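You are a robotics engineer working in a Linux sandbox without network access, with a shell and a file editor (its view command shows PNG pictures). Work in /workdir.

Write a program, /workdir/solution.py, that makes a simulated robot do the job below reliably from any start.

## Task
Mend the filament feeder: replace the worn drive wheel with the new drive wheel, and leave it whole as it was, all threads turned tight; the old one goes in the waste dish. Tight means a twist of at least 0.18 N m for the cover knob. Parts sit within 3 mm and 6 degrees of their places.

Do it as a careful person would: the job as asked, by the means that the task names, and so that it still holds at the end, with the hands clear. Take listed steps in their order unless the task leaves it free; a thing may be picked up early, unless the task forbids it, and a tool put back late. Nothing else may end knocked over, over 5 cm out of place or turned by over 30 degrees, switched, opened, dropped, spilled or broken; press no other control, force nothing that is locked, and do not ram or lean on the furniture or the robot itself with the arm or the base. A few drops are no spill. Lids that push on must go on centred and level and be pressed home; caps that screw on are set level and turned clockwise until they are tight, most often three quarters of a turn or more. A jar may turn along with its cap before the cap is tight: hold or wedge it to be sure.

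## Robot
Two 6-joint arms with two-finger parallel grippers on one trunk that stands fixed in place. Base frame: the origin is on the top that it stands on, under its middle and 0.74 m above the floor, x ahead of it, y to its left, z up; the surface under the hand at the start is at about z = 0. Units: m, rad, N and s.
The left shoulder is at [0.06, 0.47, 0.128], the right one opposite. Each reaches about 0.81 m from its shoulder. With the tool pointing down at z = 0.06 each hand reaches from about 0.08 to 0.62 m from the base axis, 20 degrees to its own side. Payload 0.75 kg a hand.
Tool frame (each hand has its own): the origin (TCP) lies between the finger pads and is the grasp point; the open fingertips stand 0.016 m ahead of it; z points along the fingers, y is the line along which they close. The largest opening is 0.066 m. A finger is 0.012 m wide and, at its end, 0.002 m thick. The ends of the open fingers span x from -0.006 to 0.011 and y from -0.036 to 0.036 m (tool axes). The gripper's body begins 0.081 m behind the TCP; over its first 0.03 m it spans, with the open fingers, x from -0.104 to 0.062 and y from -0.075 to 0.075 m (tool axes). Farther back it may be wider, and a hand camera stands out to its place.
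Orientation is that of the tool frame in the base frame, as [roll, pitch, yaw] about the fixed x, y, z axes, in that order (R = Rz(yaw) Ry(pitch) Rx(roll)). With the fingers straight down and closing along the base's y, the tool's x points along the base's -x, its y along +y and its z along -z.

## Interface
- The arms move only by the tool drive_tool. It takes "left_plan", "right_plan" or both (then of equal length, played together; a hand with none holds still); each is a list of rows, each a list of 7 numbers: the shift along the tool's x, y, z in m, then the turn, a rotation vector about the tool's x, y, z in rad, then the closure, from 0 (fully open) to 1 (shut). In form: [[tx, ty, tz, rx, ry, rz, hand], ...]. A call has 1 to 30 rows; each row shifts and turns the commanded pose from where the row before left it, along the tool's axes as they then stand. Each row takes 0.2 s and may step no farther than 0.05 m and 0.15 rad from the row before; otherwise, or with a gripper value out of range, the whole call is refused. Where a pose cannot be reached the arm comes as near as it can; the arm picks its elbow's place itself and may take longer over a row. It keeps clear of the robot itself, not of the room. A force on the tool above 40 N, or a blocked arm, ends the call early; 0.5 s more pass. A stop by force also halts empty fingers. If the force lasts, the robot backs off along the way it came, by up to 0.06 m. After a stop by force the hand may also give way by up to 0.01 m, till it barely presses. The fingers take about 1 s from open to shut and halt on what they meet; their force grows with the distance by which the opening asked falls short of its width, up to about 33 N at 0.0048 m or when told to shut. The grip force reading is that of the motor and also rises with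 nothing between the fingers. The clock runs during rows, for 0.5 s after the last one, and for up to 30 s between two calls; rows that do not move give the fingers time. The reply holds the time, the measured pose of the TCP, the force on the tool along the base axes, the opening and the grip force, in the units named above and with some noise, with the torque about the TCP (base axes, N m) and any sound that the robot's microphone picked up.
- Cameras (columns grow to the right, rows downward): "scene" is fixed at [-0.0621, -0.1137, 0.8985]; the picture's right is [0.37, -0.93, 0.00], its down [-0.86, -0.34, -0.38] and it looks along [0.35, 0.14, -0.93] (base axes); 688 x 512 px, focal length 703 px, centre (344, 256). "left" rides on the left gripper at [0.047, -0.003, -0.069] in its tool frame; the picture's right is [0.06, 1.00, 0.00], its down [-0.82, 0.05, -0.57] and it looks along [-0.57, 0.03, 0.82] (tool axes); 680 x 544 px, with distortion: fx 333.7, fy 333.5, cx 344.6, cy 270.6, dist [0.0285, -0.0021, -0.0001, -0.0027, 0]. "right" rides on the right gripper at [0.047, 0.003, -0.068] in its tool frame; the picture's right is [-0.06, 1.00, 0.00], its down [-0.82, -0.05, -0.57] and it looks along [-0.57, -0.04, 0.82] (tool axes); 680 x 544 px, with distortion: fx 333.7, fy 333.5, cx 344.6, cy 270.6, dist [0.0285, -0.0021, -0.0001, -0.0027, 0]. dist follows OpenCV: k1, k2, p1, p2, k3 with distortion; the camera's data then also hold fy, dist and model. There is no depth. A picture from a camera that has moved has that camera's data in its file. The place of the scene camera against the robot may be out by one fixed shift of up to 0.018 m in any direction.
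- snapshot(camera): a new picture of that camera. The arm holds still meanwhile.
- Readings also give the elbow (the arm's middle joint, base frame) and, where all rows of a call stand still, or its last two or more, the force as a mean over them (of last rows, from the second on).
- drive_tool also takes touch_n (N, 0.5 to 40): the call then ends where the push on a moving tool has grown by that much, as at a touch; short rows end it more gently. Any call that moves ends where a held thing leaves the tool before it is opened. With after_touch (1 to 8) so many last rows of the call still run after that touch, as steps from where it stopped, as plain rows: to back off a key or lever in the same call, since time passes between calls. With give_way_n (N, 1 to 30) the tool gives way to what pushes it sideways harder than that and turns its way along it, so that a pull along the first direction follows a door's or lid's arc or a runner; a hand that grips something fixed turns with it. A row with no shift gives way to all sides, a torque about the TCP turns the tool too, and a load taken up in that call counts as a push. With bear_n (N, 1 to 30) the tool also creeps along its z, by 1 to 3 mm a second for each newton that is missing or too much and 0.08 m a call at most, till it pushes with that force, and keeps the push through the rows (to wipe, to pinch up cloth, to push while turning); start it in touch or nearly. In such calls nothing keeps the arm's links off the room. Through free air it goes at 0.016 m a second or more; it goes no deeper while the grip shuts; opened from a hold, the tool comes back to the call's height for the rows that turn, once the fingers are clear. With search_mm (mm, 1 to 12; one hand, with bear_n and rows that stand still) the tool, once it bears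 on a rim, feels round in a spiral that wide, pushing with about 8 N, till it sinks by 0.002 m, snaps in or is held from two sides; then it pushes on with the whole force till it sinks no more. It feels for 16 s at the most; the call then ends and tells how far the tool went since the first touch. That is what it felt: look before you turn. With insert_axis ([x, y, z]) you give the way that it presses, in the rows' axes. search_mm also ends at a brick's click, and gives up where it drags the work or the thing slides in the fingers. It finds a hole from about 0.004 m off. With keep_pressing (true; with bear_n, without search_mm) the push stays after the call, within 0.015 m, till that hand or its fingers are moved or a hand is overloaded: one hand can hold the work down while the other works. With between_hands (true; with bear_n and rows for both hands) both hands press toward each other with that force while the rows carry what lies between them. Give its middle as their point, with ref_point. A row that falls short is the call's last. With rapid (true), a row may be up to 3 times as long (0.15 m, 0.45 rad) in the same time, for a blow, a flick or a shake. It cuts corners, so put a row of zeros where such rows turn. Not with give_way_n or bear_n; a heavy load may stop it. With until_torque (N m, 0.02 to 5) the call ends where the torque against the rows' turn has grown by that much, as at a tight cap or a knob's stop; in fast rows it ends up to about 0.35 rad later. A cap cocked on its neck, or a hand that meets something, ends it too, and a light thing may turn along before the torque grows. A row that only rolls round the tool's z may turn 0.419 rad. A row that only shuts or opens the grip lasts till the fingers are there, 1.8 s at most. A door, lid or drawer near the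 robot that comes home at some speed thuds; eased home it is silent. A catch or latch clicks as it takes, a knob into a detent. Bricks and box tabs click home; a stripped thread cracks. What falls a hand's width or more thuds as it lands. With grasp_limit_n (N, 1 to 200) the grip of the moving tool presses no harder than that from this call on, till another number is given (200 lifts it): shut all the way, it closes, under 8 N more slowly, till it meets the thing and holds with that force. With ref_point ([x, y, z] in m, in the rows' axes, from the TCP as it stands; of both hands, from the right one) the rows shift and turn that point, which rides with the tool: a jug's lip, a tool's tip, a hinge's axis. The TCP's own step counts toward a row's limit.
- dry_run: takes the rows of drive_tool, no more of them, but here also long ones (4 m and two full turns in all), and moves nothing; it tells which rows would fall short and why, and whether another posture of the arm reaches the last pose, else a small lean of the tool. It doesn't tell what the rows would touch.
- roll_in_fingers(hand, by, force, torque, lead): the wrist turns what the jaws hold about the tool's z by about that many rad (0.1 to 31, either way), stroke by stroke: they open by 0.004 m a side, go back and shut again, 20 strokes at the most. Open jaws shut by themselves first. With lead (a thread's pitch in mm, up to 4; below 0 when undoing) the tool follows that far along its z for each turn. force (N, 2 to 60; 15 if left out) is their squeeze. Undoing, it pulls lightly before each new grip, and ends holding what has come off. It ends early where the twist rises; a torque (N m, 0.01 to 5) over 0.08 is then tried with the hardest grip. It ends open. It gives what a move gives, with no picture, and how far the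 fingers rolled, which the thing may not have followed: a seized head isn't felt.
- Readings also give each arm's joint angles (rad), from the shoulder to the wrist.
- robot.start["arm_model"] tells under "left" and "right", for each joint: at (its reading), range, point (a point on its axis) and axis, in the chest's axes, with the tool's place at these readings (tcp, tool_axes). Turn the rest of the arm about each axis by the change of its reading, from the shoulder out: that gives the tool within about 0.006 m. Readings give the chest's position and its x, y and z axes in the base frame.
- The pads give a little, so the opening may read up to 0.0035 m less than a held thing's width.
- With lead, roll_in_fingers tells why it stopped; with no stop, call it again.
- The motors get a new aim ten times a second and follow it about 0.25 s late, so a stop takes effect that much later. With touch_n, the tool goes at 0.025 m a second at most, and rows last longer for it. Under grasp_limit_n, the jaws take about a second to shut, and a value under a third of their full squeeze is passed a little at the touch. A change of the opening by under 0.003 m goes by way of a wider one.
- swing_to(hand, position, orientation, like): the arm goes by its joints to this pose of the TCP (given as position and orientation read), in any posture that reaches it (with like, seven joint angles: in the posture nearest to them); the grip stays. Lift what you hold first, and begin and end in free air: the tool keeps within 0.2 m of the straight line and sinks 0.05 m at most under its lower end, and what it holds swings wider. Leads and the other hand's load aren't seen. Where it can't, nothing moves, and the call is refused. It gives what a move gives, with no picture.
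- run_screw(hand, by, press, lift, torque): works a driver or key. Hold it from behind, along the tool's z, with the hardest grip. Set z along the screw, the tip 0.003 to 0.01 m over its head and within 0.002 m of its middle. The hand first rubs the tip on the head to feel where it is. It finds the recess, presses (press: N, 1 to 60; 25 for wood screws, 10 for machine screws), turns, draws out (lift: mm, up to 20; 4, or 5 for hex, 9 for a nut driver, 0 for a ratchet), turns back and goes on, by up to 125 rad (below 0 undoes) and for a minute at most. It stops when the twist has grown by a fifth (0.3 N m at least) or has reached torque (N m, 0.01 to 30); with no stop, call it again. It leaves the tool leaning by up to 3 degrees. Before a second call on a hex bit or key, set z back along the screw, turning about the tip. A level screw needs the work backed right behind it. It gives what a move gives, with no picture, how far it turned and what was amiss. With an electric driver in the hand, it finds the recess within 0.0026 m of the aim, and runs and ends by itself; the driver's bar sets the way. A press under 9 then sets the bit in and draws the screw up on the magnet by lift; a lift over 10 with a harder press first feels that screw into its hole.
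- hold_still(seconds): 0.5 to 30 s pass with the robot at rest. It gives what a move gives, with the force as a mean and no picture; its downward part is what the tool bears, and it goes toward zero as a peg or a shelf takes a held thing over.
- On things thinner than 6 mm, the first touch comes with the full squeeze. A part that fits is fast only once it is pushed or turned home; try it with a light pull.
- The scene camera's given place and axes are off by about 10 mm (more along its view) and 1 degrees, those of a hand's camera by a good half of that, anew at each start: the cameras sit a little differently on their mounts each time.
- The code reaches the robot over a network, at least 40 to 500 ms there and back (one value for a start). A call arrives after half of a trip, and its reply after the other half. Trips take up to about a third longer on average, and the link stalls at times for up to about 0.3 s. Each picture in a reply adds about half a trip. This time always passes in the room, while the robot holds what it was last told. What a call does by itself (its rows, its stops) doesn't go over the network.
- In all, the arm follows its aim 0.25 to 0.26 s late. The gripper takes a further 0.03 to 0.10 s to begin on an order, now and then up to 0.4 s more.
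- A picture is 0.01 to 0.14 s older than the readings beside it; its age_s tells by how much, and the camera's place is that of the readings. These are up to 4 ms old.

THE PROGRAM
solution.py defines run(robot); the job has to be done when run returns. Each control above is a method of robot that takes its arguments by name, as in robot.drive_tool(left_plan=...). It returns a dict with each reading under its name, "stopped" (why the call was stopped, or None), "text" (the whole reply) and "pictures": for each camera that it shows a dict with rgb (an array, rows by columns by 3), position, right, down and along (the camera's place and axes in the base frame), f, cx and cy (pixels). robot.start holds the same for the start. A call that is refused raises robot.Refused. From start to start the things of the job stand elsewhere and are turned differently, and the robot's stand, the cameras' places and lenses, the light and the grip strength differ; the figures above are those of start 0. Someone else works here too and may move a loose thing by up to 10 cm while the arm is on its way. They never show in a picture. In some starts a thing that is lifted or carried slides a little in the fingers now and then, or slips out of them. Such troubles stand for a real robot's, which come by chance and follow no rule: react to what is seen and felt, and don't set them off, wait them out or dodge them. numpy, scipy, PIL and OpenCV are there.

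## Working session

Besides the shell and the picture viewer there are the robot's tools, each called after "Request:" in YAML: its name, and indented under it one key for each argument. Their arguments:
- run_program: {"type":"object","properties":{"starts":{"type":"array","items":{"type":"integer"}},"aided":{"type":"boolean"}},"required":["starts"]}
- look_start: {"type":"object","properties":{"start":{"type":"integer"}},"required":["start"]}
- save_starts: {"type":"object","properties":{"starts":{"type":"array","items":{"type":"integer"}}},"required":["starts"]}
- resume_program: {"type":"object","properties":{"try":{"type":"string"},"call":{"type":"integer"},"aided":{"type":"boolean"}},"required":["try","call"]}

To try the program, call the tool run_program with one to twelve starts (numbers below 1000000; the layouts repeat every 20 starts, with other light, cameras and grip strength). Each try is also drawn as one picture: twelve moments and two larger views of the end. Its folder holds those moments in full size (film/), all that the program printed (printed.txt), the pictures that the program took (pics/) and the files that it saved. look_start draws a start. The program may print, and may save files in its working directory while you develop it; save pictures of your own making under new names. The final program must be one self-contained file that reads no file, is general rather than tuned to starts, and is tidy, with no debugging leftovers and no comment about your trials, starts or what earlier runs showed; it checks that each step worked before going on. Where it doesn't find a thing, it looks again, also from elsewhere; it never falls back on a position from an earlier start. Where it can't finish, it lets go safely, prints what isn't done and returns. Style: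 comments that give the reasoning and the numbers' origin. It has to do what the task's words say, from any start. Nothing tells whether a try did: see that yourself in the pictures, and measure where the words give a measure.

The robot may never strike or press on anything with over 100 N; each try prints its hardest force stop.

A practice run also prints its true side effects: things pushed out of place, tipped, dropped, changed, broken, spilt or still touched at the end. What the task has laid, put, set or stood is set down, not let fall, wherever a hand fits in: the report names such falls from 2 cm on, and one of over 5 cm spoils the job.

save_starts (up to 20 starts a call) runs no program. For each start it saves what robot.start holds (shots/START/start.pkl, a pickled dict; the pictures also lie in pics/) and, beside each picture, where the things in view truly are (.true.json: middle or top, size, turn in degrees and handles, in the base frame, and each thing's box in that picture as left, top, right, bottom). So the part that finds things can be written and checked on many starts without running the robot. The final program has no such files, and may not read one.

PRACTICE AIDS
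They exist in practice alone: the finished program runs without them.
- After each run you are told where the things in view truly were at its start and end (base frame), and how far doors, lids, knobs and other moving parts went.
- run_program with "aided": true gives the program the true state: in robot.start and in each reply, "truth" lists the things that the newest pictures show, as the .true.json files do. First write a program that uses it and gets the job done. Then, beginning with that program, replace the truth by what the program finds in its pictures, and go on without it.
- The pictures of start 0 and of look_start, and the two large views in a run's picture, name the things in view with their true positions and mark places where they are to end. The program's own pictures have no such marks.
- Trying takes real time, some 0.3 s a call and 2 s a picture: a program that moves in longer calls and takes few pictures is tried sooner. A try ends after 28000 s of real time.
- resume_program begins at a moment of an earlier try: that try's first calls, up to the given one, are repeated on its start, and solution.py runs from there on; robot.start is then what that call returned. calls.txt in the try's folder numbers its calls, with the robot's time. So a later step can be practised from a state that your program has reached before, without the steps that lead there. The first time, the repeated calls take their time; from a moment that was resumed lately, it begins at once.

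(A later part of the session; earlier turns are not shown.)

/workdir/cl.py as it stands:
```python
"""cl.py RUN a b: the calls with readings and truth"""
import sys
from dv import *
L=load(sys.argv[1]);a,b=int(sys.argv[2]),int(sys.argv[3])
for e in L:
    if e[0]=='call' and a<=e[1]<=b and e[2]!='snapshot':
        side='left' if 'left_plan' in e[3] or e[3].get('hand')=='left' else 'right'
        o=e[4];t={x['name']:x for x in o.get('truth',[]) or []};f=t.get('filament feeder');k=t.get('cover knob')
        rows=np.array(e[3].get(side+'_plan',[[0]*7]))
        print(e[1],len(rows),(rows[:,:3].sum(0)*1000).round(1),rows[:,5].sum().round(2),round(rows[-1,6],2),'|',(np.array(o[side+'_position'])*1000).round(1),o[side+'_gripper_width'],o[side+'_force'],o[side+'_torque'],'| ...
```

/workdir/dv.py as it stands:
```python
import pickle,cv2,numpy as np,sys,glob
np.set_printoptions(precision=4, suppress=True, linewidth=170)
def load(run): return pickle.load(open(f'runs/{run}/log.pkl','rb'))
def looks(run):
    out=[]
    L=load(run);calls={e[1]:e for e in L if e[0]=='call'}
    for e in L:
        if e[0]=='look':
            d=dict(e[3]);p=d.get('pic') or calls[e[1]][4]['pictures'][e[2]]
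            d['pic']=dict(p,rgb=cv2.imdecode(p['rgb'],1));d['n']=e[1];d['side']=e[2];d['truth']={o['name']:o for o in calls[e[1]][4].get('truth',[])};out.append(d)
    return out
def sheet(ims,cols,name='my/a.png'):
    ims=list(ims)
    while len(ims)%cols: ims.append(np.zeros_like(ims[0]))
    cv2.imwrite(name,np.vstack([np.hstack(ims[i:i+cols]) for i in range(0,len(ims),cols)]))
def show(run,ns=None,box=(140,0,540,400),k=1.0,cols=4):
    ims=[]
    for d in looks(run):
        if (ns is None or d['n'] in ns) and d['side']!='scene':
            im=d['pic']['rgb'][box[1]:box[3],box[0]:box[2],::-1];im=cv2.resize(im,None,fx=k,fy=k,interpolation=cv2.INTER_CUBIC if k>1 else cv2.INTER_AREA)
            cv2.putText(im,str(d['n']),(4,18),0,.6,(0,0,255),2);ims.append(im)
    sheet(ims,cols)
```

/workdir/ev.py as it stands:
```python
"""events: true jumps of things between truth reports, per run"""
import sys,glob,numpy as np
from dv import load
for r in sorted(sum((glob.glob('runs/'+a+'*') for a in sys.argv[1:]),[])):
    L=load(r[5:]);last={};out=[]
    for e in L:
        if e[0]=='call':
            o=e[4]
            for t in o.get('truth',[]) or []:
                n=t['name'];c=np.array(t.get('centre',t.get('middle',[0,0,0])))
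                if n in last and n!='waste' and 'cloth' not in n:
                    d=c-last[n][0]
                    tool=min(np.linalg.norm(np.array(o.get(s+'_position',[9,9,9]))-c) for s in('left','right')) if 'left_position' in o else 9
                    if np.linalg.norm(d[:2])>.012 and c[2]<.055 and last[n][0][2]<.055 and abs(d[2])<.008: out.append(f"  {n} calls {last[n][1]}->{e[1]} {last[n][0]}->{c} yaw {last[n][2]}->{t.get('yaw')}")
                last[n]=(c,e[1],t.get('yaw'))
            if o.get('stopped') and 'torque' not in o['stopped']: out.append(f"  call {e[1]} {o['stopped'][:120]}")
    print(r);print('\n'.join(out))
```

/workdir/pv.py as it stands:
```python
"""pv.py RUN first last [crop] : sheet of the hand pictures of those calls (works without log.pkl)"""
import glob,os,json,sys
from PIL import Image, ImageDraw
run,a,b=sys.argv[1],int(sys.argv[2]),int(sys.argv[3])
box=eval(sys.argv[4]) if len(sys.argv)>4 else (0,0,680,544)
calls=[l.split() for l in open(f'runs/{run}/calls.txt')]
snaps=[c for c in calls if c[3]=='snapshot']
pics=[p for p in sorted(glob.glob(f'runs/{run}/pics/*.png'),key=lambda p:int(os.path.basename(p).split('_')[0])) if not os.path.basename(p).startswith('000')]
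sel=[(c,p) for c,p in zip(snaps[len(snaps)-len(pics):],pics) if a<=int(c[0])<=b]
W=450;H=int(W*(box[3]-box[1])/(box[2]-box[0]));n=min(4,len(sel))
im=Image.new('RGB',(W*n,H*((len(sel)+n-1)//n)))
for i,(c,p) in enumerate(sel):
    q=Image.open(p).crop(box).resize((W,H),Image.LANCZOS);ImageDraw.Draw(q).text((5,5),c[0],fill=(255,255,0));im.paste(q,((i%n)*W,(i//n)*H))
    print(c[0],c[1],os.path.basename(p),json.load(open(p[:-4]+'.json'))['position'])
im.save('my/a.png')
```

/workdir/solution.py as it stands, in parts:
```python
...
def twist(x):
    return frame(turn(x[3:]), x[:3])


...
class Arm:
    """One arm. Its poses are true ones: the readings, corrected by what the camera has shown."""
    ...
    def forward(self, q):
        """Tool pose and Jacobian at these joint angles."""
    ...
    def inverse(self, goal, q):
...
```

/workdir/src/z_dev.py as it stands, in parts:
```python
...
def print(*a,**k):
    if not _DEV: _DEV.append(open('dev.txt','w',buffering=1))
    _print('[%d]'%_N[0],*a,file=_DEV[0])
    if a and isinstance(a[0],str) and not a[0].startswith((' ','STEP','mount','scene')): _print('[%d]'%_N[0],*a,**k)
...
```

View /workdir/my/a.png

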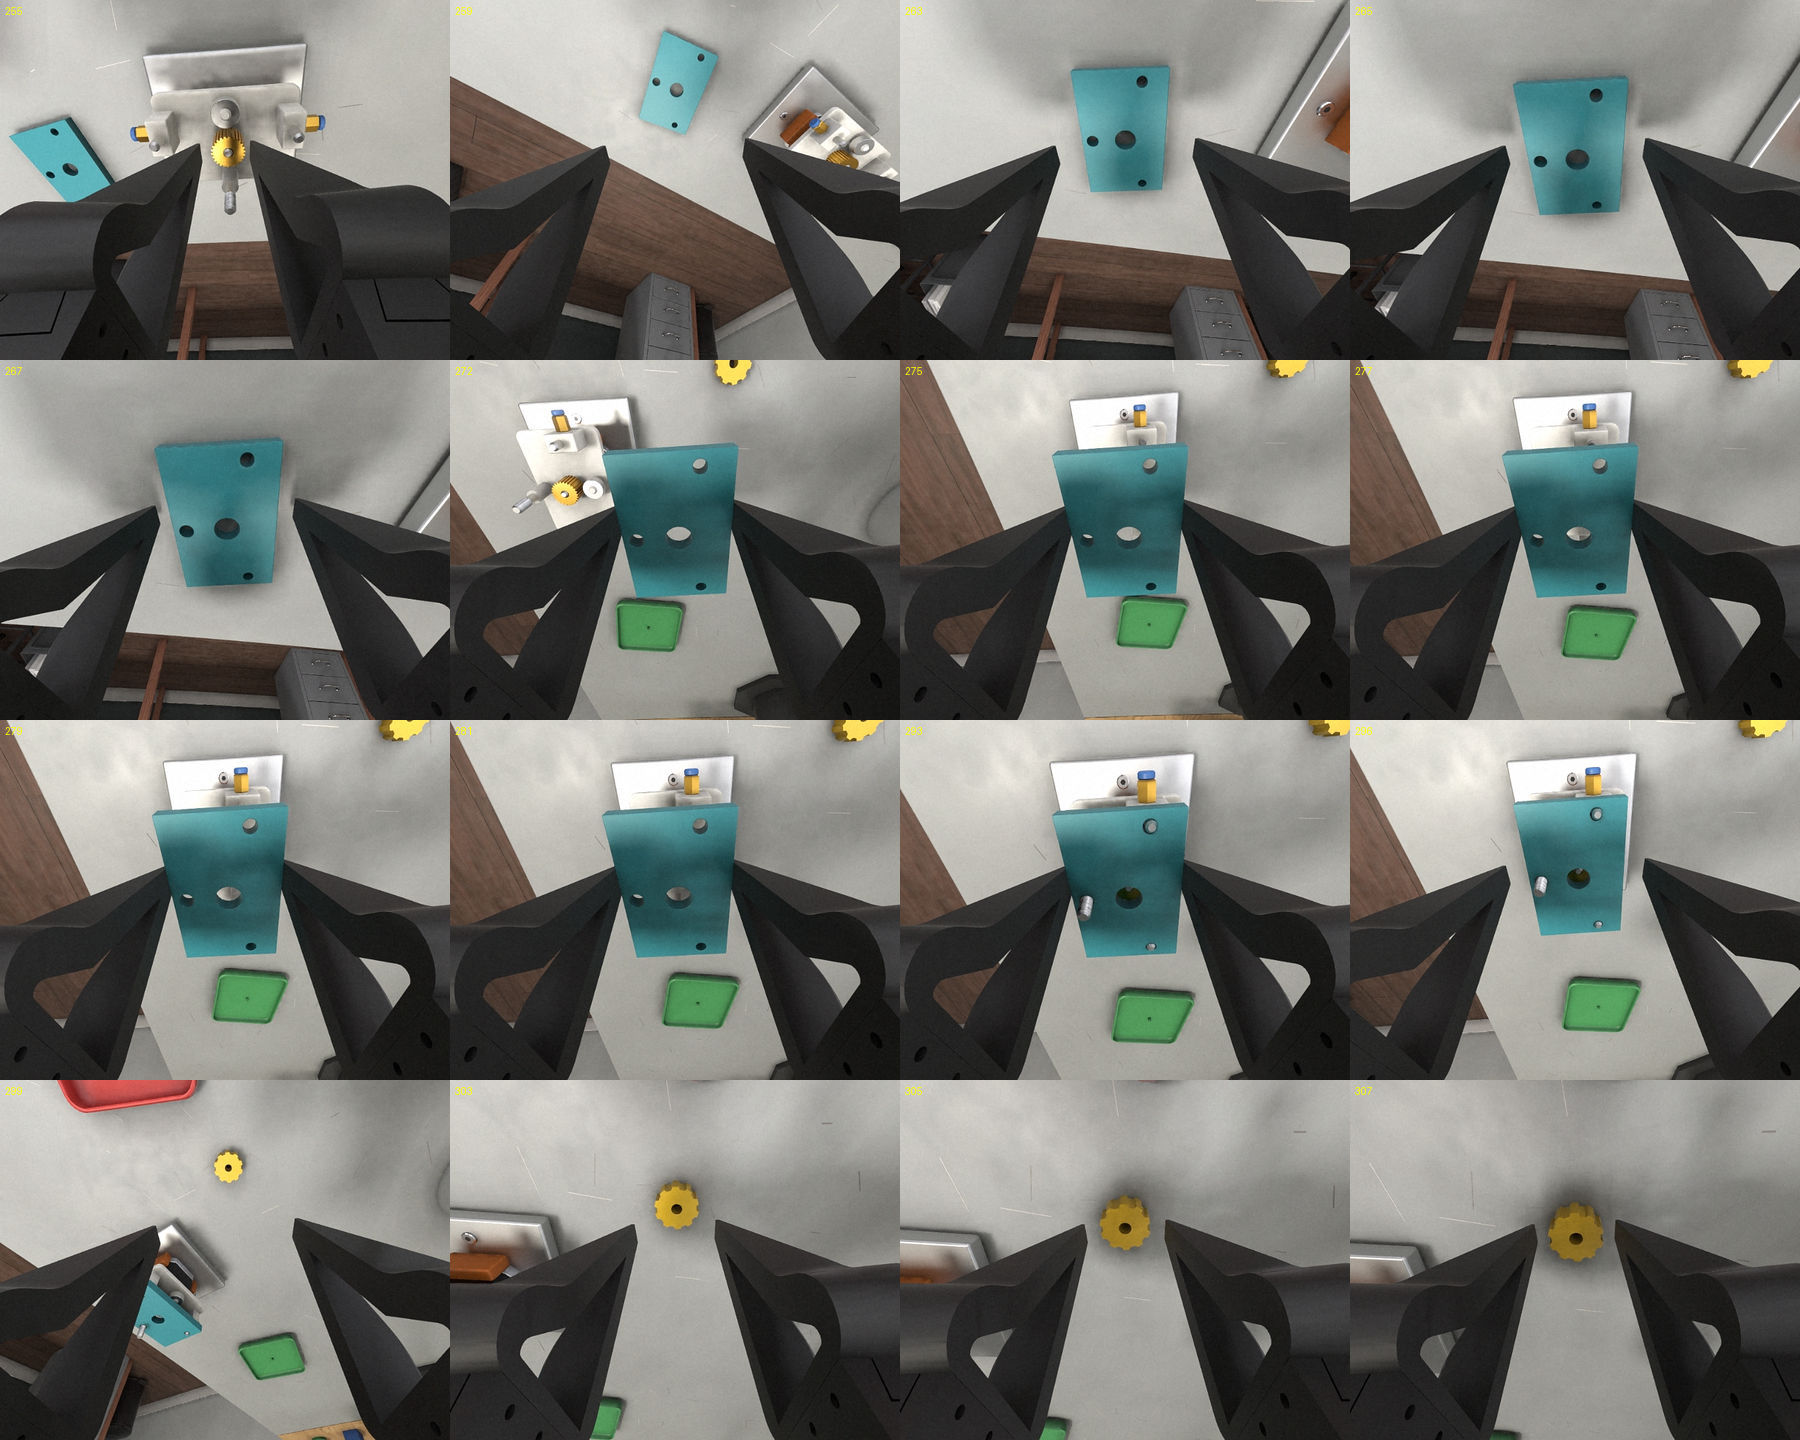

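View /workdir/runs/049_start708/film.png

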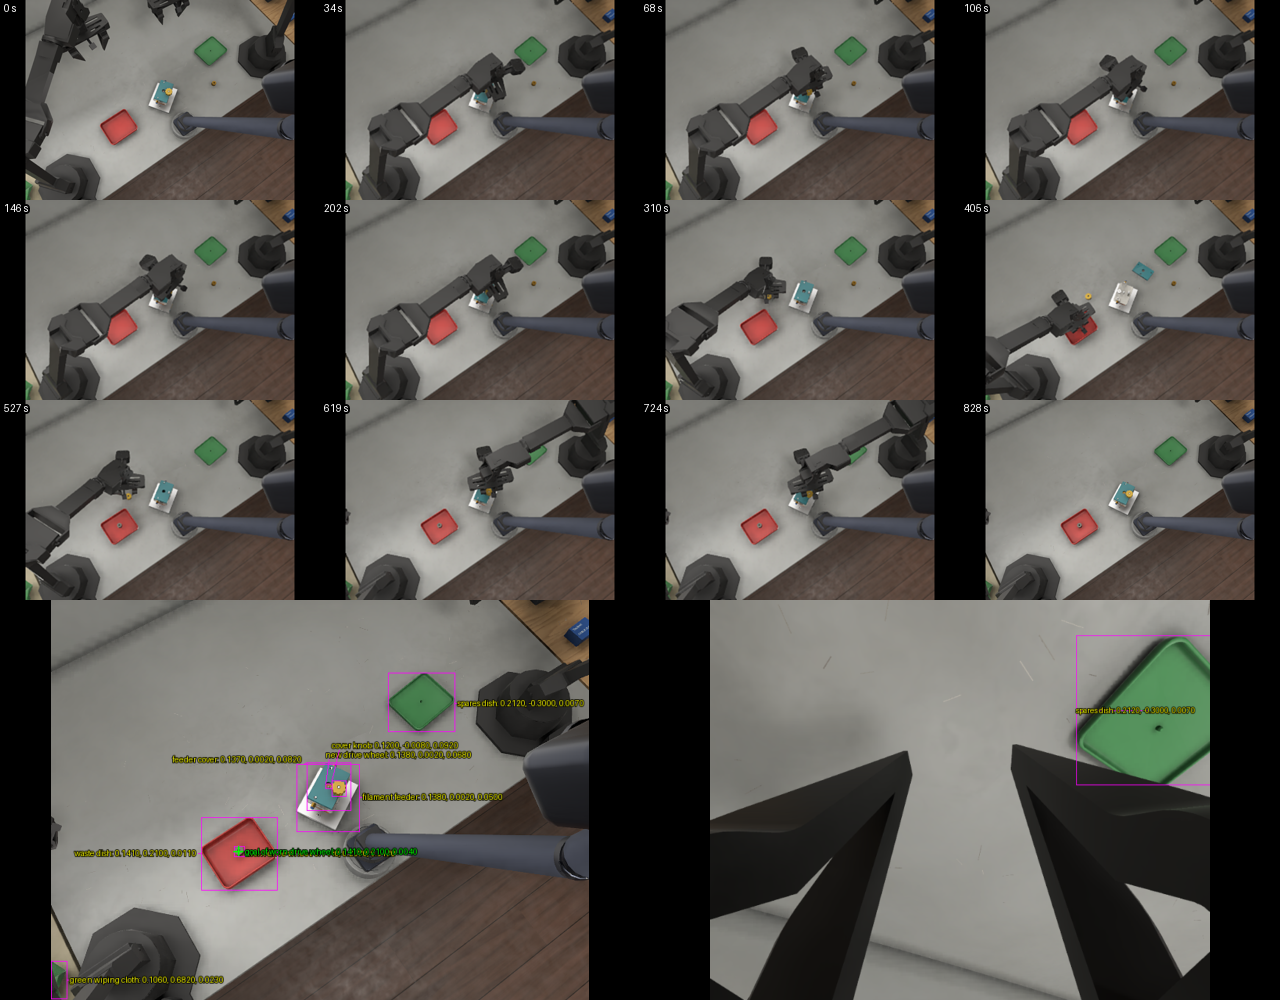

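```bash
cd /workdir && cat runs/048_start698/printed.txt | cut -c1-200; python3 cl.py 048_start698 125 150 | cut -c1-200; python3 ev.py 048_start698 | cut -c1-200; echo; cat runs/048_start687/printed.txt | cut -c1-200;  python3 ev.py 048_start687 | cut -c1-200; python3 cl.py 048_start687 262 292 | cut -c1-200
```

```text
[138] Trouble: the knob is not where it was.
[447] Done.
125 2 [-0.4  0.3  1.9] 0.0 1.0 | [325.9  -2.5 149.3] 0.0256 [-7.5, -14.0, -4.5] [0.18, -0.1, 0.02] | ([0.309, -0.013, 0.05], 108.0) -16.0 
126 11 [ 140.9 -154.1  -21.5] -1.13 1.0 | [ 150.3 -130.5  151.3] 0.0256 [3.1, 9.3, 1.1] [-0.1, 0.0, 0.0] | ([0.309, -0.013, 0.05], 108.0) 48.0 
127 5 [  2.1  -5.1 105.3] -0.0 1.0 | [ 149.4 -129.9   56.1] 0.0256 [0.2, 1.8, 4.3] [-0.24, 0.01, 0.05] | ([0.309, -0.013, 0.05], 108.0) 48.0 
129 4 [ 0.  -1.1 25.2] 0.0 1.0 | [ 150.  -130.5   30.8] 0.0256 [0.3, 1.6, 3.8] [-0.27, 0.05, 0.03] | ([0.309, -0.013, 0.05], 108.0) 32.0 
130 2 [-2.2  3.5 -0.4] -0.0 1.0 | [ 150.4 -130.9   28. ] 0.0256 [-2.0, -7.3, 1.9] [-0.23, 0.11, 0.0] | ([0.309, -0.013, 0.05], 108.0) 32.0 
131 2 [0.7 0.6 2.7] -0.0 1.0 | [ 150.2 -129.5   26.2] 0.0256 [-1.1, -4.1, 2.0] [-0.21, 0.11, -0.03] | ([0.309, -0.013, 0.05], 108.0) 32.0 
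132 2 [ 0.8 -2.4  3.8] 0.0 1.0 | [ 150.4 -129.4   23.3] 0.0256 [0.9, -0.2, 2.6] [-0.14, -0.02, 0.01] | ([0.309, -0.013, 0.05], 108.0) 32.0 
133 2 [0.6 0.6 2.8] -0.0 1.0 | [ 150.4 -129.2   21.2] 0.0256 [1.0, 0.2, 3.5] [-0.23, 0.05, 0.01] | ([0.309, -0.013, 0.05], 108.0) 32.0 
134 2 [-0.8 -0.6  2.5] 0.0 1.0 | [ 150.5 -128.6   18.8] 0.0256 [-2.3, -5.4, 4.9] [0.2, -0.08, -0.05] | ([0.309, -0.013, 0.05], 108.0) 32.0 
135 2 [ 1.6 -1.9  3.5] 0.0 1.0 | [ 150.4 -128.6   18.6] 0.0256 [0.7, 2.7, 16.2] [-0.41, 0.01, -0.04] | ([0.309, -0.013, 0.05], 108.0) 32.0 
136 2 [ -3.7   4.9 -10.8] -0.0 0.42 | [ 150.4 -129.2   17.5] 0.0385 [0.6, 2.0, -2.5] [-0.19, 0.04, -0.01] | ([0.309, -0.013, 0.05], 108.0) 32.0 
137 3 [ -2.5   2.8 -47.1] 0.0 0.42 | [ 151.2 -128.4   61.2] 0.0385 [0.1, -0.2, -5.2] [0.28, 0.0, -0.04] | ([0.309, -0.013, 0.05], 108.0) 32.0 
139 5 [ -2.    2.4 -87.3] 0.0 0.42 | [ 150.4 -129.1  147.4] 0.0385 [0.0, 0.3, -5.7] [0.26, 0.0, -0.01] | ([0.309, -0.013, 0.05], 108.0) 32.0 
140 14 [-159.   -83.8   18. ] -1.48 0.42 | [311.2 -14.4 140.9] 0.0385 [-5.3, -9.3, -0.9] [-0.11, 0.0, 0.02] | ([0.309, -0.013, 0.05], 108.0) 32.0 
141 2 [0. 0. 0.] 0.0 0.02 | [311.3 -14.3 141.1] 0.0646 [-3.3, -4.9, -1.9] [0.12, -0.06, 0.0] | ([0.309, -0.013, 0.05], 108.0) 32.0 
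142 2 [-1.5  4.3 -9.1] -0.0 0.02 | [309.7 -13.4 133.8] 0.0646 [8.5, 14.1, 2.4] [-0.22, 0.1, 0.06] | ([0.309, -0.013, 0.05], 108.0) 32.0 
144 2 [ 3.8 -0.8 41.6] 0.01 0.02 | [309.7 -13.4 112.6] 0.0646 [0.8, 1.7, 4.5] [-0.18, 0.19, 0.01] | ([0.309, -0.013, 0.05], 108.0) 32.0 
146 2 [ 0.3  0.3 12.9] -0.01 0.02 | [310.1 -13.5  99.6] 0.0646 [2.1, 1.9, 3.9] [-0.2, 0.11, 0.0] | ([0.309, -0.013, 0.05], 108.0) 32.0 
148 2 [-0.5  1.4  5.5] -0.0 0.02 | [309.1 -13.9  94.8] 0.0646 [0.2, 3.1, 4.0] [-0.28, 0.08, 0.0] | ([0.309, -0.013, 0.05], 108.0) 32.0 
149 2 [0. 0. 0.] 0.0 1.0 | [309.8 -14.2  93.9] 0.0512 [0.9, 0.6, 6.6] [-0.2, 0.08, 0.02] | ([0.309, -0.013, 0.05], 108.0) 32.0 
150 3 [ -1.6  -2.5 -26.4] -0.0 1.0 | [309.4 -14.7  97.3] 0.0512 [-2.2, -1.4, -4.3] [0.2, -0.17, -0.01] | ([0.309, -0.013, 0.05], 108.0) 32.0 
runs/048_start698


[270] Trouble: the right arm stopped: stopped in row 7 (right hand): the held thing left the tool; the commanded pose is now the measured one.
[285] Trouble: the right arm stopped: stopped in row 7 (right hand): the held thing left the tool; the commanded pose is now the measured one.
[475] Done.
runs/048_start687
  feeder cover calls 269->270 [ 0.133 -0.146  0.004]->[ 0.146 -0.168  0.004] yaw 122.0->-179.0
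  call 270 stopped in row 7 (right hand): the held thing left the tool; the commanded pose is now the measured one
  call 285 stopped in row 7 (right hand): the held thing left the tool; the commanded pose is now the measured one
262 5 [  4.1  -6.3 108.6] 0.0 0.02 | [ 132.7 -154.3   57.6] 0.0656 [-0.1, 1.6, 3.9] [-0.27, 0.01, 0.04] | ([0.215, -0.014, 0.05], 119.0) 55.0 
264 2 [-1.4 -0.7 19.7] 0.02 0.02 | [ 132.  -152.9   37.3] 0.0656 [0.6, 0.3, 4.8] [-0.23, 0.13, -0.01] | ([0.215, -0.014, 0.05], 119.0) 55.0 
266 2 [ 1.8 -2.3 11. ] 0.0 0.02 | [ 132.8 -153.3   26.2] 0.0656 [0.4, 1.6, 4.5] [-0.25, -0.02, 0.08] | ([0.215, -0.014, 0.05], 119.0) 55.0 
268 2 [-0.3 -0.5  5.8] 0.01 0.02 | [ 132.8 -152.8   20.3] 0.0656 [0.2, 0.2, 4.3] [-0.22, 0.1, -0.01] | ([0.215, -0.014, 0.05], 119.0) 55.0 
269 2 [0. 0. 0.] 0.0 1.0 | [ 132.6 -152.6   19.9] 0.0513 [0.8, 1.7, 7.0] [-0.22, -0.29, 0.06] | ([0.215, -0.014, 0.05], 119.0) 55.0 
270 7 [ -12.6    1.5 -148.4] -0.01 1.0 | [ 130.7 -154.4  156.1] 0.0 [0.2, -2.4, -2.5] [0.2, -0.16, 0.02] | ([0.215, -0.014, 0.05], 119.0) 55.0 ): the held thing left
271 2 [0. 0. 0.] 0.0 0.85 | [ 130.8 -154.4  156.2] 0.0099 [-0.7, -2.9, -1.4] [0.21, -0.08, 0.02] | ([0.215, -0.014, 0.05], 119.0) 55.0 
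272 19 [-5.   4.9  7.5] 2.09 0.85 | [ 126.4 -147.5  150. ] 0.0099 [-1.7, -5.0, 0.5] [-0.13, 0.03, -0.01] | ([0.215, -0.014, 0.05], 119.0) 55.0 
273 2 [0. 0. 0.] 0.0 0.0 | [ 126.5 -147.1  150.1] 0.066 [-1.5, -7.4, -2.6] [0.09, -0.09, -0.02] | ([0.215, -0.014, 0.05], 119.0) 55.0 
275 28 [ 13.8 -15.4 -14.2] -3.13 0.0 | [ 147.8 -172.4  156.9] 0.066 [3.0, 8.1, 0.7] [0.15, -0.1, -0.02] | ([0.215, -0.014, 0.05], 119.0) 55.0 
276 2 [0. 0. 0.] 0.0 0.02 | [ 147.7 -172.6  156.9] 0.066 [1.8, 6.7, -1.4] [0.11, -0.13, -0.02] | ([0.215, -0.014, 0.05], 119.0) 55.0 
277 5 [  4.    1.1 108.3] -0.01 0.02 | [ 145.8 -170.9   56.2] 0.066 [0.5, 1.1, 4.1] [-0.26, 0.04, 0.02] | ([0.215, -0.014, 0.05], 119.0) 55.0 
279 2 [ 5.2 -1.8 17.6] 0.02 0.02 | [ 149.  -167.1   39.3] 0.066 [-0.6, 1.1, 3.3] [-0.23, 0.11, 0.0] | ([0.215, -0.014, 0.05], 119.0) 55.0 
281 2 [-0.5  0.9 12.9] -0.01 0.02 | [ 149.4 -167.9   26.2] 0.066 [0.4, 0.0, 4.2] [-0.19, 0.13, -0.01] | ([0.215, -0.014, 0.05], 119.0) 55.0 
283 2 [0.1 0.6 6.4] -0.0 0.02 | [ 149.1 -168.9   19.8] 0.066 [2.0, 0.4, 4.5] [-0.24, 0.12, 0.01] | ([0.215, -0.014, 0.05], 119.0) 55.0 
284 2 [0. 0. 0.] 0.0 1.0 | [ 148.8 -169.2   18.9] 0.0513 [-1.9, -4.3, 3.2] [0.28, -0.12, -0.05] | ([0.215, -0.014, 0.05], 119.0) 55.0 
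285 7 [  -5.5   -9.3 -148.5] -0.0 1.0 | [ 148.8 -167.9  140.6] 0.0 [-1.3, 0.9, 4.1] [-0.2, -0.02, 0.01] | ([0.215, -0.014, 0.05], 119.0) 55.0 ): the held thing left
286 2 [-0.  0.  0.] -0.0 0.85 | [ 149.  -168.9  137.7] 0.0099 [-0.1, -0.5, 1.5] [-0.07, 0.1, -0.01] | ([0.215, -0.014, 0.05], 119.0) 55.0 
287 2 [  0.1  -0.1 -20.7] 0.0 0.85 | [ 148.8 -170.9  148.9] 0.0099 [0.2, 1.1, -5.7] [0.22, -0.12, 0.0] | ([0.215, -0.014, 0.05], 119.0) 55.0 
288 5 [-8.6 -2.3  1.9] 0.4 0.85 | [ 141.5 -166.3  149.3] 0.0099 [-0.5, -1.8, -4.7] [0.2, -0.14, 0.0] | ([0.215, -0.014, 0.05], 119.0) 55.0 
289 2 [0. 0. 0.] 0.0 0.0 | [ 141.2 -165.8  150.5] 0.066 [-0.8, -2.8, -3.9] [0.22, -0.11, 0.0] | ([0.215, -0.014, 0.05], 119.0) 55.0 
291 4 [13.2 -7.9  4.6] -0.32 0.0 | [ 154.  -163.4  149.9] 0.066 [-3.4, -6.2, -2.9] [0.24, 0.01, -0.06] | ([0.215, -0.014, 0.05], 119.0) 55.0 
292 2 [0. 0. 0.] 0.0 0.02 | [ 154.1 -163.2  150.1] 0.066 [-3.0, -6.9, -2.9] [0.2, -0.01, -0.05] | ([0.215, -0.014, 0.05], 119.0) 55.0 
```

```bash
cd /workdir && cat > jq.py <<'E'
"""jq.py RUN a b: joint steps of calls"""
import sys
from dv import *
L=load(sys.argv[1]);a,b=int(sys.argv[2]),int(sys.argv[3])
prev={}
for e in L:
    if e[0]=='call' and e[2]!='snapshot':
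        side='left' if 'left_plan' in e[3] or e[3].get('hand')=='left' else 'right'
        o=e[4];q=np.array(o[side+'_joint angles'])[[0,1,3,4,5,6]]
        if a<=e[1]<=b and side in prev:
            rows=np.array(e[3].get(side+'_plan',[[0]*7]))
            print(e[1],(rows[:,:3].sum(0)*1000).round(1),(rows[:,3:6].sum(0)*1000).round(0),'dq',((q-prev[side])*1000).round(0),'z',round(o[side+'_position'][2]*1000,1),'q',q.round(2))
        prev[side]=q
E
python3 jq.py 048_start639 118 136; grep -n "centred" runs/048_start639/dev.txt | cut -c1-120 | head -50
```

```text
118 [0. 0. 0.] [0. 0. 0.] dq [0. 0. 0. 3. 4. 4.] z 113.5 q [0.96 0.79 0.73 0.   1.6  1.44]
119 [-0.2 -0.9  9.4] [11.  1.  3.] dq [ 0. -3.  7.  0. -7.  3.] z 113.4 q [0.96 0.78 0.74 0.   1.59 1.44]
120 [0. 0. 0.] [    0.     0. -3142.] dq [    0.    -9.    16.     0.   -12. -3141.] z 113.9 q [ 0.96  0.78  0.75  0.    1.58 -1.7 ]
121 [-0.3 -0.4 -9.6] [20.  2. -0.] dq [ 0.  2.  3. -2. -6.  0.] z 111.6 q [ 0.96  0.78  0.76 -0.    1.57 -1.7 ]
122 [0. 0. 0.] [   0.    0. 3142.] dq [   0.    0.    4.    0.    0. 3134.] z 110.8 q [ 0.96  0.78  0.76 -0.    1.57  1.44]
124 [0. 0. 0.] [0. 0. 0.] dq [ 0.  0. -4.  0.  2.  6.] z 111.7 q [ 0.96  0.78  0.76 -0.    1.58  1.44]
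125 [-0.4 -1.3 11.4] [15. -1.  4.] dq [  0.  -6.  11.   0. -10.   1.] z 111.3 q [ 0.96  0.77  0.77 -0.    1.57  1.44]
126 [0. 0. 0.] [    0.     0. -3142.] dq [    2.    -3.     5.    -1.    -4. -3139.] z 111.5 q [ 0.96  0.77  0.77 -0.    1.56 -1.7 ]
127 [-0.8 -0.9 -9. ] [18.  3. -2.] dq [ 0.  0.  7.  0. -9.  0.] z 109.5 q [ 0.96  0.77  0.78 -0.    1.55 -1.7 ]
128 [ 0.5 -1.1 -2.8] [ 5.  2. -0.] dq [  0.   0. -12.  -2.  11.   0.] z 113.2 q [ 0.96  0.77  0.77 -0.    1.56 -1.7 ]
129 [0. 0. 0.] [   0.    0. 3142.] dq [   0.    0.    0.    0.   -4. 3138.] z 113.4 q [ 0.96  0.77  0.77 -0.    1.56  1.44]
131 [-1.2 -1.5 11.1] [36. 13. 22.] dq [ -3.  21. -24.   7.  32.  19.] z 109.6 q [0.96 0.79 0.74 0.   1.59 1.46]
132 [  0.9   0.5 -13.7] [-19.  -4.  -5.] dq [  0.   0. -28.   0.  21.   0.] z 117.2 q [0.96 0.79 0.72 0.   1.61 1.46]
133 [-0.1 -1.2  8.5] [8. 1. 1.] dq [  0.   2.  47.  -2. -37.   0.] z 102.5 q [0.96 0.79 0.76 0.   1.58 1.46]
134 [ -0.3   1.2 -13.6] [-7. -2. -0.] dq [  0.  -2. -65.   0.  52.   0.] z 123.0 q [0.96 0.79 0.7  0.   1.63 1.46]
135 [0. 0. 0.] [0. 0. 0.] dq [ 0.  0.  9.  2. -8.  0.] z 120.3 q [0.96 0.79 0.71 0.   1.62 1.46]
136 [ 0.8 -0.4  4.6] [ 3.  2. -1.] dq [  0.  -4.   5.  -2. -11.   0.] z 120.5 q [0.96 0.78 0.71 0.   1.61 1.46]
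15:[27]   centred [ 0.45 -0.62 -3.12  0.25  0.1  -0.16]
21:[35]   centred [-0.79  0.06 -1.77 -0.14  0.06  0.18]
27:[41]   centred [-0.36  0.53  1.08  0.29 -0.02  0.92]
33:[47]   centred [-0.75 -0.16  2.13  0.39 -0.08  1.24]
39:[54]   centred [-1.17 -0.14  1.72  0.24  0.22 -0.13]
45:[61]   centred [0.8  0.64 0.01 0.72 0.03 0.13]
51:[70]   centred [-0.61  0.94  3.1   1.28  0.64  0.61]
57:[77]   centred [ 1.08 -0.3  -0.26  0.   -0.2  -0.29]
63:[84]   centred [-0.45  0.07  0.74  0.1   0.32  0.01]
69:[91]   centred [ 0.34  0.97 -0.13  0.26  0.37  0.57]
75:[97]   centred [-0.02  0.41 -0.03  0.28  0.41  1.16]
81:[104]   centred [ 0.2   0.66 -0.64  0.33  0.51  2.18]
87:[111]   centred [-0.34  0.19  1.37 -0.13  0.34 -0.25]
93:[117]   centred [ 0.76  0.62  0.98  0.09 -0.35  0.31]
99:[123]   centred [-0.16 -0.13 -1.73  0.19 -0.4   0.93]
105:[134]   centred [ 0.54 -0.08 10.35  0.1  -0.2  -0.19]
125:[155]   centred [-0.23 -0.06 -0.3   0.11 -0.11  0.09]
132:[162]   centred [-0.03  0.06  0.23 -0.25 -0.07 -0.41]
139:[169]   centred [-0.24 -0.78 -0.91 -0.07  0.32 -0.46]
335:[421]   centred [ 0.15 -0.36  2.02  0.01 -0.04  0.28]
341:[428]   centred [ 0.56 -0.22  0.83  0.13 -0.45  0.02]
347:[436]   centred [ 0.42  0.87 -0.1   0.17  0.1   0.12]
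353:[444]   centred [-1.   -0.3   0.34  0.09  0.26  0.27]
359:[451]   centred [ 0.42 -1.1  -0.01  0.12  0.02  0.02]
365:[460]   centred [-0.31  0.04 -0.81 -0.03 -0.04  0.04]
371:[468]   centred [ 0.33 -0.96 -1.34 -0.12  0.1   0.16]
377:[479]   centred [-0.28  0.74 -1.37 -0.13 -0.06  0.26]
383:[486]   centred [-0.6  -0.82 -0.89 -0.05  0.19  0.31]
389:[493]   centred [ 0.56 -0.83  1.19 -0.13  0.03  0.4 ]
395:[500]   centred [ 0.01  0.95  2.44 -0.31 -0.54  0.65]
401:[510]   centred [-0.14 -0.06  1.6   0.04  0.09  0.34]
407:[519]   centred [-0.15  0.44 -0.46 -0.16 -0.02 -0.02]
414:[525]   centred [-0.58  0.52  0.83  0.19 -0.32  0.3 ]
422:[531]   centred [-0.02  0.15 -1.93 -0.01  0.15  0.09]
```

```bash
cd /workdir && cat dv.py | head -40; cat > jq2.py <<'E'
"""jq2.py RUN a b: commanded against actual joint steps"""
import sys,pickle
from dv import *
import importlib.util
sp=importlib.util.spec_from_file_location('S','solution.py');S=importlib.util.module_from_spec(sp);sp.loader.exec_module(S)
run=sys.argv[1]
L=load(run);a,b=int(sys.argv[2]),int(sys.argv[3])
st=pickle.load(open('shots/0/start.pkl','rb'))
class R: start=st
arms={s:S.Arm(R,s) for s in('left','right')}
prev={}
for e in L:
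    if e[0]=='call' and e[2]!='snapshot':
        side='left' if 'left_plan' in e[3] or e[3].get('hand')=='left' else 'right'
        o=e[4];q=np.array(o[side+'_joint angles'])[[0,1,3,4,5,6]]
        if a<=e[1]<=b and side in prev:
            rows=np.array(e[3].get(side+'_plan',[[0]*7]))
            T=arms[side].forward(prev[side])[0]
            for r in rows: T=T@S.twist(r[:6])
            dq=arms[side].inverse(T,prev[side])-prev[side] if abs(rows[:,5].sum())<1 else np.zeros(6)
            print(e[1],'cmd',(dq*1000).round(0),'dq',((q-prev[side])*1000).round(0),'z',round(o[side+'_position'][2]*1000,1))
        prev[side]=q
E
python3 jq2.py 048_start639 105 136
```

```text
import pickle,cv2,numpy as np,sys,glob
np.set_printoptions(precision=4, suppress=True, linewidth=170)
def load(run): return pickle.load(open(f'runs/{run}/log.pkl','rb'))
def looks(run):
    out=[]
    L=load(run);calls={e[1]:e for e in L if e[0]=='call'}
    for e in L:
        if e[0]=='look':
            d=dict(e[3]);p=d.get('pic') or calls[e[1]][4]['pictures'][e[2]]
            d['pic']=dict(p,rgb=cv2.imdecode(p['rgb'],1));d['n']=e[1];d['side']=e[2];d['truth']={o['name']:o for o in calls[e[1]][4].get('truth',[])};out.append(d)
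    return out
def sheet(ims,cols,name='my/a.png'):
    ims=list(ims)
    while len(ims)%cols: ims.append(np.zeros_like(ims[0]))
    cv2.imwrite(name,np.vstack([np.hstack(ims[i:i+cols]) for i in range(0,len(ims),cols)]))
def show(run,ns=None,box=(140,0,540,400),k=1.0,cols=4):
    ims=[]
    for d in looks(run):
        if (ns is None or d['n'] in ns) and d['side']!='scene':
            im=d['pic']['rgb'][box[1]:box[3],box[0]:box[2],::-1];im=cv2.resize(im,None,fx=k,fy=k,interpolation=cv2.INTER_CUBIC if k>1 else cv2.INTER_AREA)
            cv2.putText(im,str(d['n']),(4,18),0,.6,(0,0,255),2);ims.append(im)
    sheet(ims,cols)
105 cmd [0. 0. 0. 0. 0. 0.] dq [ 0.  0. -5.  2.  9.  3.] z 111.9
106 cmd [-1.  8.  6.  1. -2.  2.] dq [ 0. -1.  5.  0. -4.  0.] z 111.8
107 cmd [0. 0. 0. 0. 0. 0.] dq [    0.     0.    -3.     0.     4. -3133.] z 112.1
108 cmd [ -0.  -7. -18.  -1.  14.   0.] dq [  0.   1. -25.  -2.  21.  -5.] z 119.8
109 cmd [0. 0. 0. 0. 0. 0.] dq [   0.    0.   20.    4.  -16. 3135.] z 113.5
111 cmd [  7. -24.  16. -13. -12.  59.] dq [  4.   0.  -2. -11.   0.  61.] z 113.5
112 cmd [0. 0. 0. 0. 0. 0.] dq [ 1.  0.  2. -3.  0.  0.] z 113.6
113 cmd [ -1.  25.  13.  -2. -11.  -2.] dq [-1. -3.  7.  0. -7.  0.] z 113.4
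114 cmd [0. 0. 0. 0. 0. 0.] dq [    1.    -2.     1.    -2.    -3. -3137.] z 113.7
115 cmd [  0. -12.  -8.  -1.   3.  -0.] dq [ 0.  0.  0. -2. -4.  0.] z 113.6
116 cmd [0. 0. 0. 0. 0. 0.] dq [   0.    0.    0.   -1.    0. 3131.] z 113.6
118 cmd [0. 0. 0. 0. 0. 0.] dq [0. 0. 0. 3. 4. 4.] z 113.5
119 cmd [ -0.   8.  17.  -0. -14.   3.] dq [ 0. -3.  7.  0. -7.  3.] z 113.4
120 cmd [0. 0. 0. 0. 0. 0.] dq [    0.    -9.    16.     0.   -12. -3141.] z 113.9
121 cmd [  0. -22.   8.   1.  -7.  -0.] dq [ 0.  2.  3. -2. -6.  0.] z 111.6
122 cmd [0. 0. 0. 0. 0. 0.] dq [   0.    0.    4.    0.    0. 3134.] z 110.8
124 cmd [0. 0. 0. 0. 0. 0.] dq [ 0.  0. -4.  0.  2.  6.] z 111.7
125 cmd [  0.  11.  17.  -3. -13.   4.] dq [  0.  -6.  11.   0. -10.   1.] z 111.3
126 cmd [0. 0. 0. 0. 0. 0.] dq [    2.    -3.     5.    -1.    -4. -3139.] z 111.5
127 cmd [  2. -17.   3.  -1.  -4.   0.] dq [ 0.  0.  7.  0. -9.  0.] z 109.5
128 cmd [-0. -0. -9. -2.  4. -0.] dq [  0.   0. -12.  -2.  11.   0.] z 113.2
129 cmd [0. 0. 0. 0. 0. 0.] dq [   0.    0.    0.    0.   -4. 3138.] z 113.4
131 cmd [ -6.  39. -35.   8.  33.  16.] dq [ -3.  21. -24.   7.  32.  19.] z 109.6
132 cmd [  2. -19. -10.  -2.  10.  -2.] dq [  0.   0. -28.   0.  21.   0.] z 117.2
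133 cmd [ -1.   1.  27.   1. -20.   0.] dq [  0.   2.  47.  -2. -37.   0.] z 102.5
134 cmd [  0.   1. -46.  -1.  38.   0.] dq [  0.  -2. -65.   0.  52.   0.] z 123.0
135 cmd [0. 0. 0. 0. 0. 0.] dq [ 0.  0.  9.  2. -8.  0.] z 120.3
136 cmd [  1.   0.  15.   2. -12.  -0.] dq [  0.  -4.   5.  -2. -11.   0.] z 120.5
```

```bash
cd /workdir && grep -h "centred" runs/048_*/dev.txt | python3 -c "
import sys,re,numpy as np
a=np.array([[float(x) for x in re.findall(r'\[([^\]]*)\]',l)[1].split()] for l in sys.stdin])
print(len(a),np.percentile(np.abs(a[:,2]),[50,90,99,100]),(np.abs(a[:,2])>3.5).sum(),np.percentile(np.hypot(a[:,0],a[:,1]),[50,90,99,100]))"; grep -n "^\[13[5-9]\]" runs/048_start698/dev.txt | cut -c1-200; python3 pv.py 048_start698 126 140
```

```text
406 [ 0.865  2.02   3.119 10.35 ] 4 [0.7044839  1.13617513 2.06361844 3.74012032]
117:[135]   set down [ 0.15 -0.13 -0.  ] 16.2
118:[138]   sight knob 0.63 [  4.62   1.53 -11.25  -0.17   0.14   0.88]
119:[138] Trouble: the knob is not where it was.
120:[138] STEP cover on its seat
128 229.7 152_right.png [0.1058, -0.1483, 0.1238]
138 239.3 163_right.png [0.1066, -0.1477, 0.1283]
```

View /workdir/my/a.png

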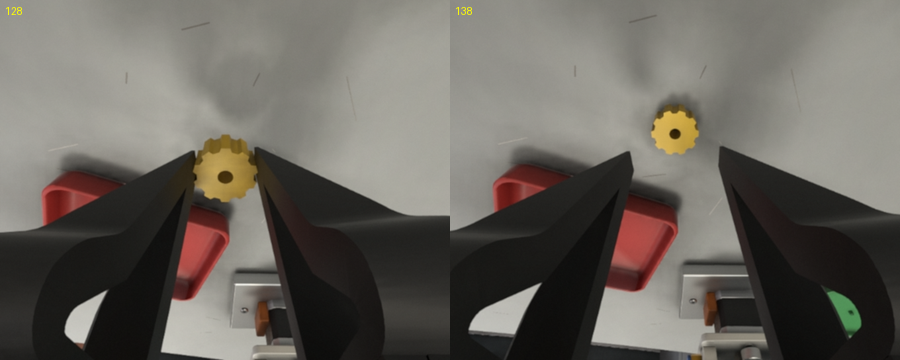

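```bash
cd /workdir && grep -nE "^\[(26[0-9]|27[0-9]|28[0-9]|29[0-9]|30[0-5])\]" runs/048_start687/dev.txt | cut -c1-170; python3 - <<'E'
from dv import *
L=load('048_start687')
for e in L:
    if e[0]=='call' and 266<=e[1]<=302:
        t={x['name']:x for x in e[4].get('truth',[]) or []}
        c=t.get('feeder cover')
        print(e[1],e[2],e[4].get('right_position'),e[4].get('right_grasp_force'),c and (c.get('centre',c.get('middle')),c['yaw']), e[4].get('sound',''), [k for k in e[4] if 'sound' in k or 'heard' in k])
for e in L:
    if e[0]=='call' and e[1] in (270,285): print(e[4].get('text'))
E
grep -c "grasp miss" runs/048_*/dev.txt | head -3; grep -h "left the tool" runs/04[4-8]*/printed.txt | wc -l; grep -l "left the tool" runs/0*/printed.txt
```

```text
206:[263]    try 0.99 [ 129.13 -146.47    2.94] 0 1 0.0
207:[263]   sight cover 0.99 [ 1.69  1.37  1.25  0.35 -0.13 -1.07]
208:[265]    try 1.00 [ 129.41 -146.67    3.04] 0 0 0.0
209:[265]   sight cover 1.00 [ 0.31 -0.16  0.1   0.31 -0.31 -0.18]
210:[267]    try 0.99 [ 129.73 -146.65    3.35] 1 0 0.0
211:[267]   sight cover 0.99 [ 0.37  0.06  0.31  0.23 -0.46 -0.04]
212:[268]   grasp miss [0. 0.] [-0.37 -0.05 -0.05  0.   -0.09 -0.69]
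213:[269]   width 0.0513
214:[269] STEP cover in the hand
215:[270]    > stopped in row 7 (right hand): the held thing left the tool; the commanded pose is now the measured one
216:[270] Trouble: the right arm stopped: stopped in row 7 (right hand): the held thing left the tool; the commanded pose is now the measured one.
217:[271] STEP cover astray
218:[274]    try 1.00 [ 139.59 -170.85    3.09] 0 -3 0.0
219:[274]   sight cover 1.00 [ 12.01 -23.3   -0.91  -0.1    0.44  58.8 ]
220:[278]    try 0.99 [ 141.04 -167.99    3.28] 0 0 0.0
221:[278]   sight cover 0.99 [ 1.42  2.85  0.18  0.26 -0.09 -1.04]
222:[280]    try 0.99 [ 141.69 -167.68    3.41] 0 0 0.0
223:[280]   sight cover 0.99 [ 0.66  0.34  0.13  0.23 -0.1  -0.07]
224:[282]    try 0.98 [ 141.95 -168.01    2.78] 0 -1 0.0
225:[282]   sight cover 0.98 [ 0.29 -0.3  -0.63  0.25 -0.28 -0.15]
226:[283]   grasp miss [0. 0.] [ 0.17 -0.64  0.01  0.04 -0.32  0.21]
227:[284]   width 0.0513
228:[284] STEP cover in the hand
229:[285]    > stopped in row 7 (right hand): the held thing left the tool; the commanded pose is now the measured one
230:[285] Trouble: the right arm stopped: stopped in row 7 (right hand): the held thing left the tool; the commanded pose is now the measured one.
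231:[286] STEP cover astray
232:[290]    try 0.99 [ 146.75 -162.14    2.48] 1 -4 0.0
233:[290]    try 0.99 [ 146.75 -162.14    2.45] 1 -2 0.0
234:[290]   sight cover 0.99 [ 4.67  4.62 -1.53  0.27  0.52 -4.02]
235:[294]    try 0.99 [ 149.13 -162.17    3.  ] 0 1 0.0
236:[294]   sight cover 0.99 [ 2.33  0.01  0.52  0.23 -0.11 -0.99]
237:[296]    try 0.99 [ 149.91 -162.05    3.16] 0 0 0.0
238:[296]   sight cover 0.99 [ 0.8   0.15  0.17  0.27 -0.24 -0.18]
239:[298]    try 0.99 [ 150.06 -161.94    3.13] 0 0 0.0
240:[298]   sight cover 0.99 [ 0.19  0.15 -0.03  0.22 -0.32 -0.1 ]
241:[299]   grasp miss [0. 0.] [ 0.81  0.07  0.36  0.16 -0.04  0.13]
242:[300]   width 0.051
243:[300] STEP cover in the hand
244:[303]   in hand cover 0.97 [ 0.31 -0.18  0.31  0.21  0.13  0.03]
245:[303]   feeder True 0.88 [ 0.47  1.82  1.05  0.27  1.01 -1.27]
266 drive_tool [0.1328, -0.1533, 0.0262] 0.1 ([0.133, -0.146, 0.004], 122.0)  []
267 snapshot None None ([0.133, -0.146, 0.004], 122.0)  []
268 drive_tool [0.1328, -0.1528, 0.0203] 0.1 ([0.133, -0.146, 0.004], 122.0)  []
269 drive_tool [0.1326, -0.1526, 0.0199] 32.8 ([0.133, -0.146, 0.004], 122.0)  []
270 drive_tool [0.1307, -0.1544, 0.1561] 17.4 ([0.146, -0.168, 0.004], -179.0)  []
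271 drive_tool [0.1308, -0.1544, 0.1562] 0.1 ([0.146, -0.168, 0.004], -179.0)  []
272 drive_tool [0.1264, -0.1475, 0.15] 0.0 ([0.146, -0.168, 0.004], -179.0)  []
273 drive_tool [0.1265, -0.1471, 0.1501] 0.0 ([0.146, -0.168, 0.004], -179.0)  []
274 snapshot None None ([0.146, -0.168, 0.004], -179.0)  []
275 drive_tool [0.1478, -0.1724, 0.1569] 0.1 ([0.146, -0.168, 0.004], -179.0)  []
276 drive_tool [0.1477, -0.1726, 0.1569] 0.1 ([0.146, -0.168, 0.004], -179.0)  []
277 drive_tool [0.1458, -0.1709, 0.0562] 0.1 ([0.146, -0.168, 0.004], -179.0)  []
278 snapshot None None ([0.146, -0.168, 0.004], -179.0)  []
279 drive_tool [0.149, -0.1671, 0.0393] 0.1 ([0.146, -0.168, 0.004], -179.0)  []
280 snapshot None None ([0.146, -0.168, 0.004], -179.0)  []
281 drive_tool [0.1494, -0.1679, 0.0262] 0.1 ([0.146, -0.168, 0.004], -179.0)  []
282 snapshot None None ([0.146, -0.168, 0.004], -179.0)  []
283 drive_tool [0.1491, -0.1689, 0.0198] 0.1 ([0.146, -0.168, 0.004], -179.0)  []
284 drive_tool [0.1488, -0.1692, 0.0189] 32.4 ([0.146, -0.169, 0.004], -179.0)  []
285 drive_tool [0.1488, -0.1679, 0.1406] 17.8 ([0.154, -0.162, 0.004], 176.0)  []
286 drive_tool [0.149, -0.1689, 0.1377] 0.2 ([0.154, -0.162, 0.004], 176.0)  []
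287 drive_tool [0.1488, -0.1709, 0.1489] 0.0 ([0.154, -0.162, 0.004], 176.0)  []
288 drive_tool [0.1415, -0.1663, 0.1493] 0.1 ([0.154, -0.162, 0.004], 176.0)  []
289 drive_tool [0.1412, -0.1658, 0.1505] 0.0 ([0.154, -0.162, 0.004], 176.0)  []
290 snapshot None None ([0.154, -0.162, 0.004], 176.0)  []
291 drive_tool [0.154, -0.1634, 0.1499] 0.1 ([0.154, -0.162, 0.004], 176.0)  []
292 drive_tool [0.1541, -0.1632, 0.1501] 0.1 ([0.154, -0.162, 0.004], 176.0)  []
293 drive_tool [0.1538, -0.1624, 0.0606] 0.1 ([0.154, -0.162, 0.004], 176.0)  []
294 snapshot None None ([0.154, -0.162, 0.004], 176.0)  []
295 drive_tool [0.1566, -0.164, 0.0365] 0.1 ([0.154, -0.162, 0.004], 176.0)  []
296 snapshot None None ([0.154, -0.162, 0.004], 176.0)  []
297 drive_tool [0.1564, -0.1622, 0.0269] 0.0 ([0.154, -0.162, 0.004], 176.0)  []
298 snapshot None None ([0.154, -0.162, 0.004], 176.0)  []
299 drive_tool [0.1578, -0.1627, 0.0205] 0.1 ([0.154, -0.162, 0.004], 176.0)  []
300 drive_tool [0.1582, -0.1631, 0.02] 32.7 ([0.154, -0.162, 0.004], 176.0)  []
301 drive_tool [0.1585, -0.1638, 0.1541] 32.6 ([0.156, -0.162, 0.138], 174.0)  []
302 drive_tool [0.2885, 0.0197, 0.1465] 32.9 ([0.286, 0.028, 0.129], 120.0)  []
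time_s: 444.8
left_position: [0.3018, 0.4685, 0.1592]
left_orientation: [-3.108, 0.065, 2.342]
left_force: [1.2, -0.6, 0.8]
left_torque: [0.05, 0.07, 0.03]
left_gripper_width: 0.0235
left_grasp_force: 0.1
left_joint angles: [-0.052, -0.372, 0.0, 2.182, 0.073, 1.316, -0.871]
left_elbow: [0.007, 0.4671, 0.4289]
right_position: [0.1307, -0.1544, 0.1561]
right_orientation: [3.119, 0.063, -1.051]
right_force: [0.2, -2.4, -2.5]
right_torque: [0.2, -0.16, 0.02]
right_gripper_width: 0.0
right_grasp_force: 17.4
right_joint angles: [1.312, -0.106, 0.0, 1.937, 0.063, 1.283, -0.796]
right_elbow: [0.0671, -0.4432, 0.4329]
right joints allow a turn about the tool's z of: [3.84, -2.269]
chest position: [-0.0001, -0.0002, 0.128]
chest axes: [[1.0, 0.0, 0.0], [0.0, 1.0, 0.0], [0.0, 0.0, 1.0]]
stopped in row 7 (right hand): the held thing left the tool; the commanded pose is now the measured one
time_s: 472.2
left_position: [0.3017, 0.4685, 0.159]
left_orientation: [-3.108, 0.066, 2.342]
left_force: [-0.7, -0.1, 1.0]
left_torque: [0.06, 0.0, 0.01]
left_gripper_width: 0.0235
left_grasp_force: 0.0
left_joint angles: [-0.052, -0.372, 0.0, 2.182, 0.073, 1.314, -0.871]
left_elbow: [0.007, 0.4671, 0.4289]
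right_position: [0.1488, -0.1679, 0.1406]
right_orientation: [-3.101, 0.05, -0.017]
right_force: [-1.3, 0.9, 4.1]
right_torque: [-0.2, -0.02, 0.01]
right_gripper_width: 0.0
right_grasp_force: 17.8
right_joint angles: [1.246, -0.115, 0.0, 2.0, 0.063, 1.234, -1.897]
right_elbow: [0.0681, -0.4471, 0.433]
right joints allow a turn about the tool's z of: [4.887, -1.047]
chest position: [-0.0001, -0.0002, 0.128]
chest axes: [[1.0, 0.0, 0.0], [0.0, 1.0, 0.0], [0.0, 0.0, 1.0]]
stopped in row 7 (right hand): the held thing left the tool; the commanded pose is now the measured one
runs/048_start619/dev.txt:6
runs/048_start639/dev.txt:6
runs/048_start648/dev.txt:5
4
runs/015_start5/printed.txt
runs/020_start107/printed.txt
runs/020_start113/printed.txt
runs/034_start303/printed.txt
runs/034_start313/printed.txt
runs/034_start316/printed.txt
runs/035_start409/printed.txt
runs/046_start619/printed.txt
runs/046_start651/printed.txt
runs/048_start687/printed.txt
```

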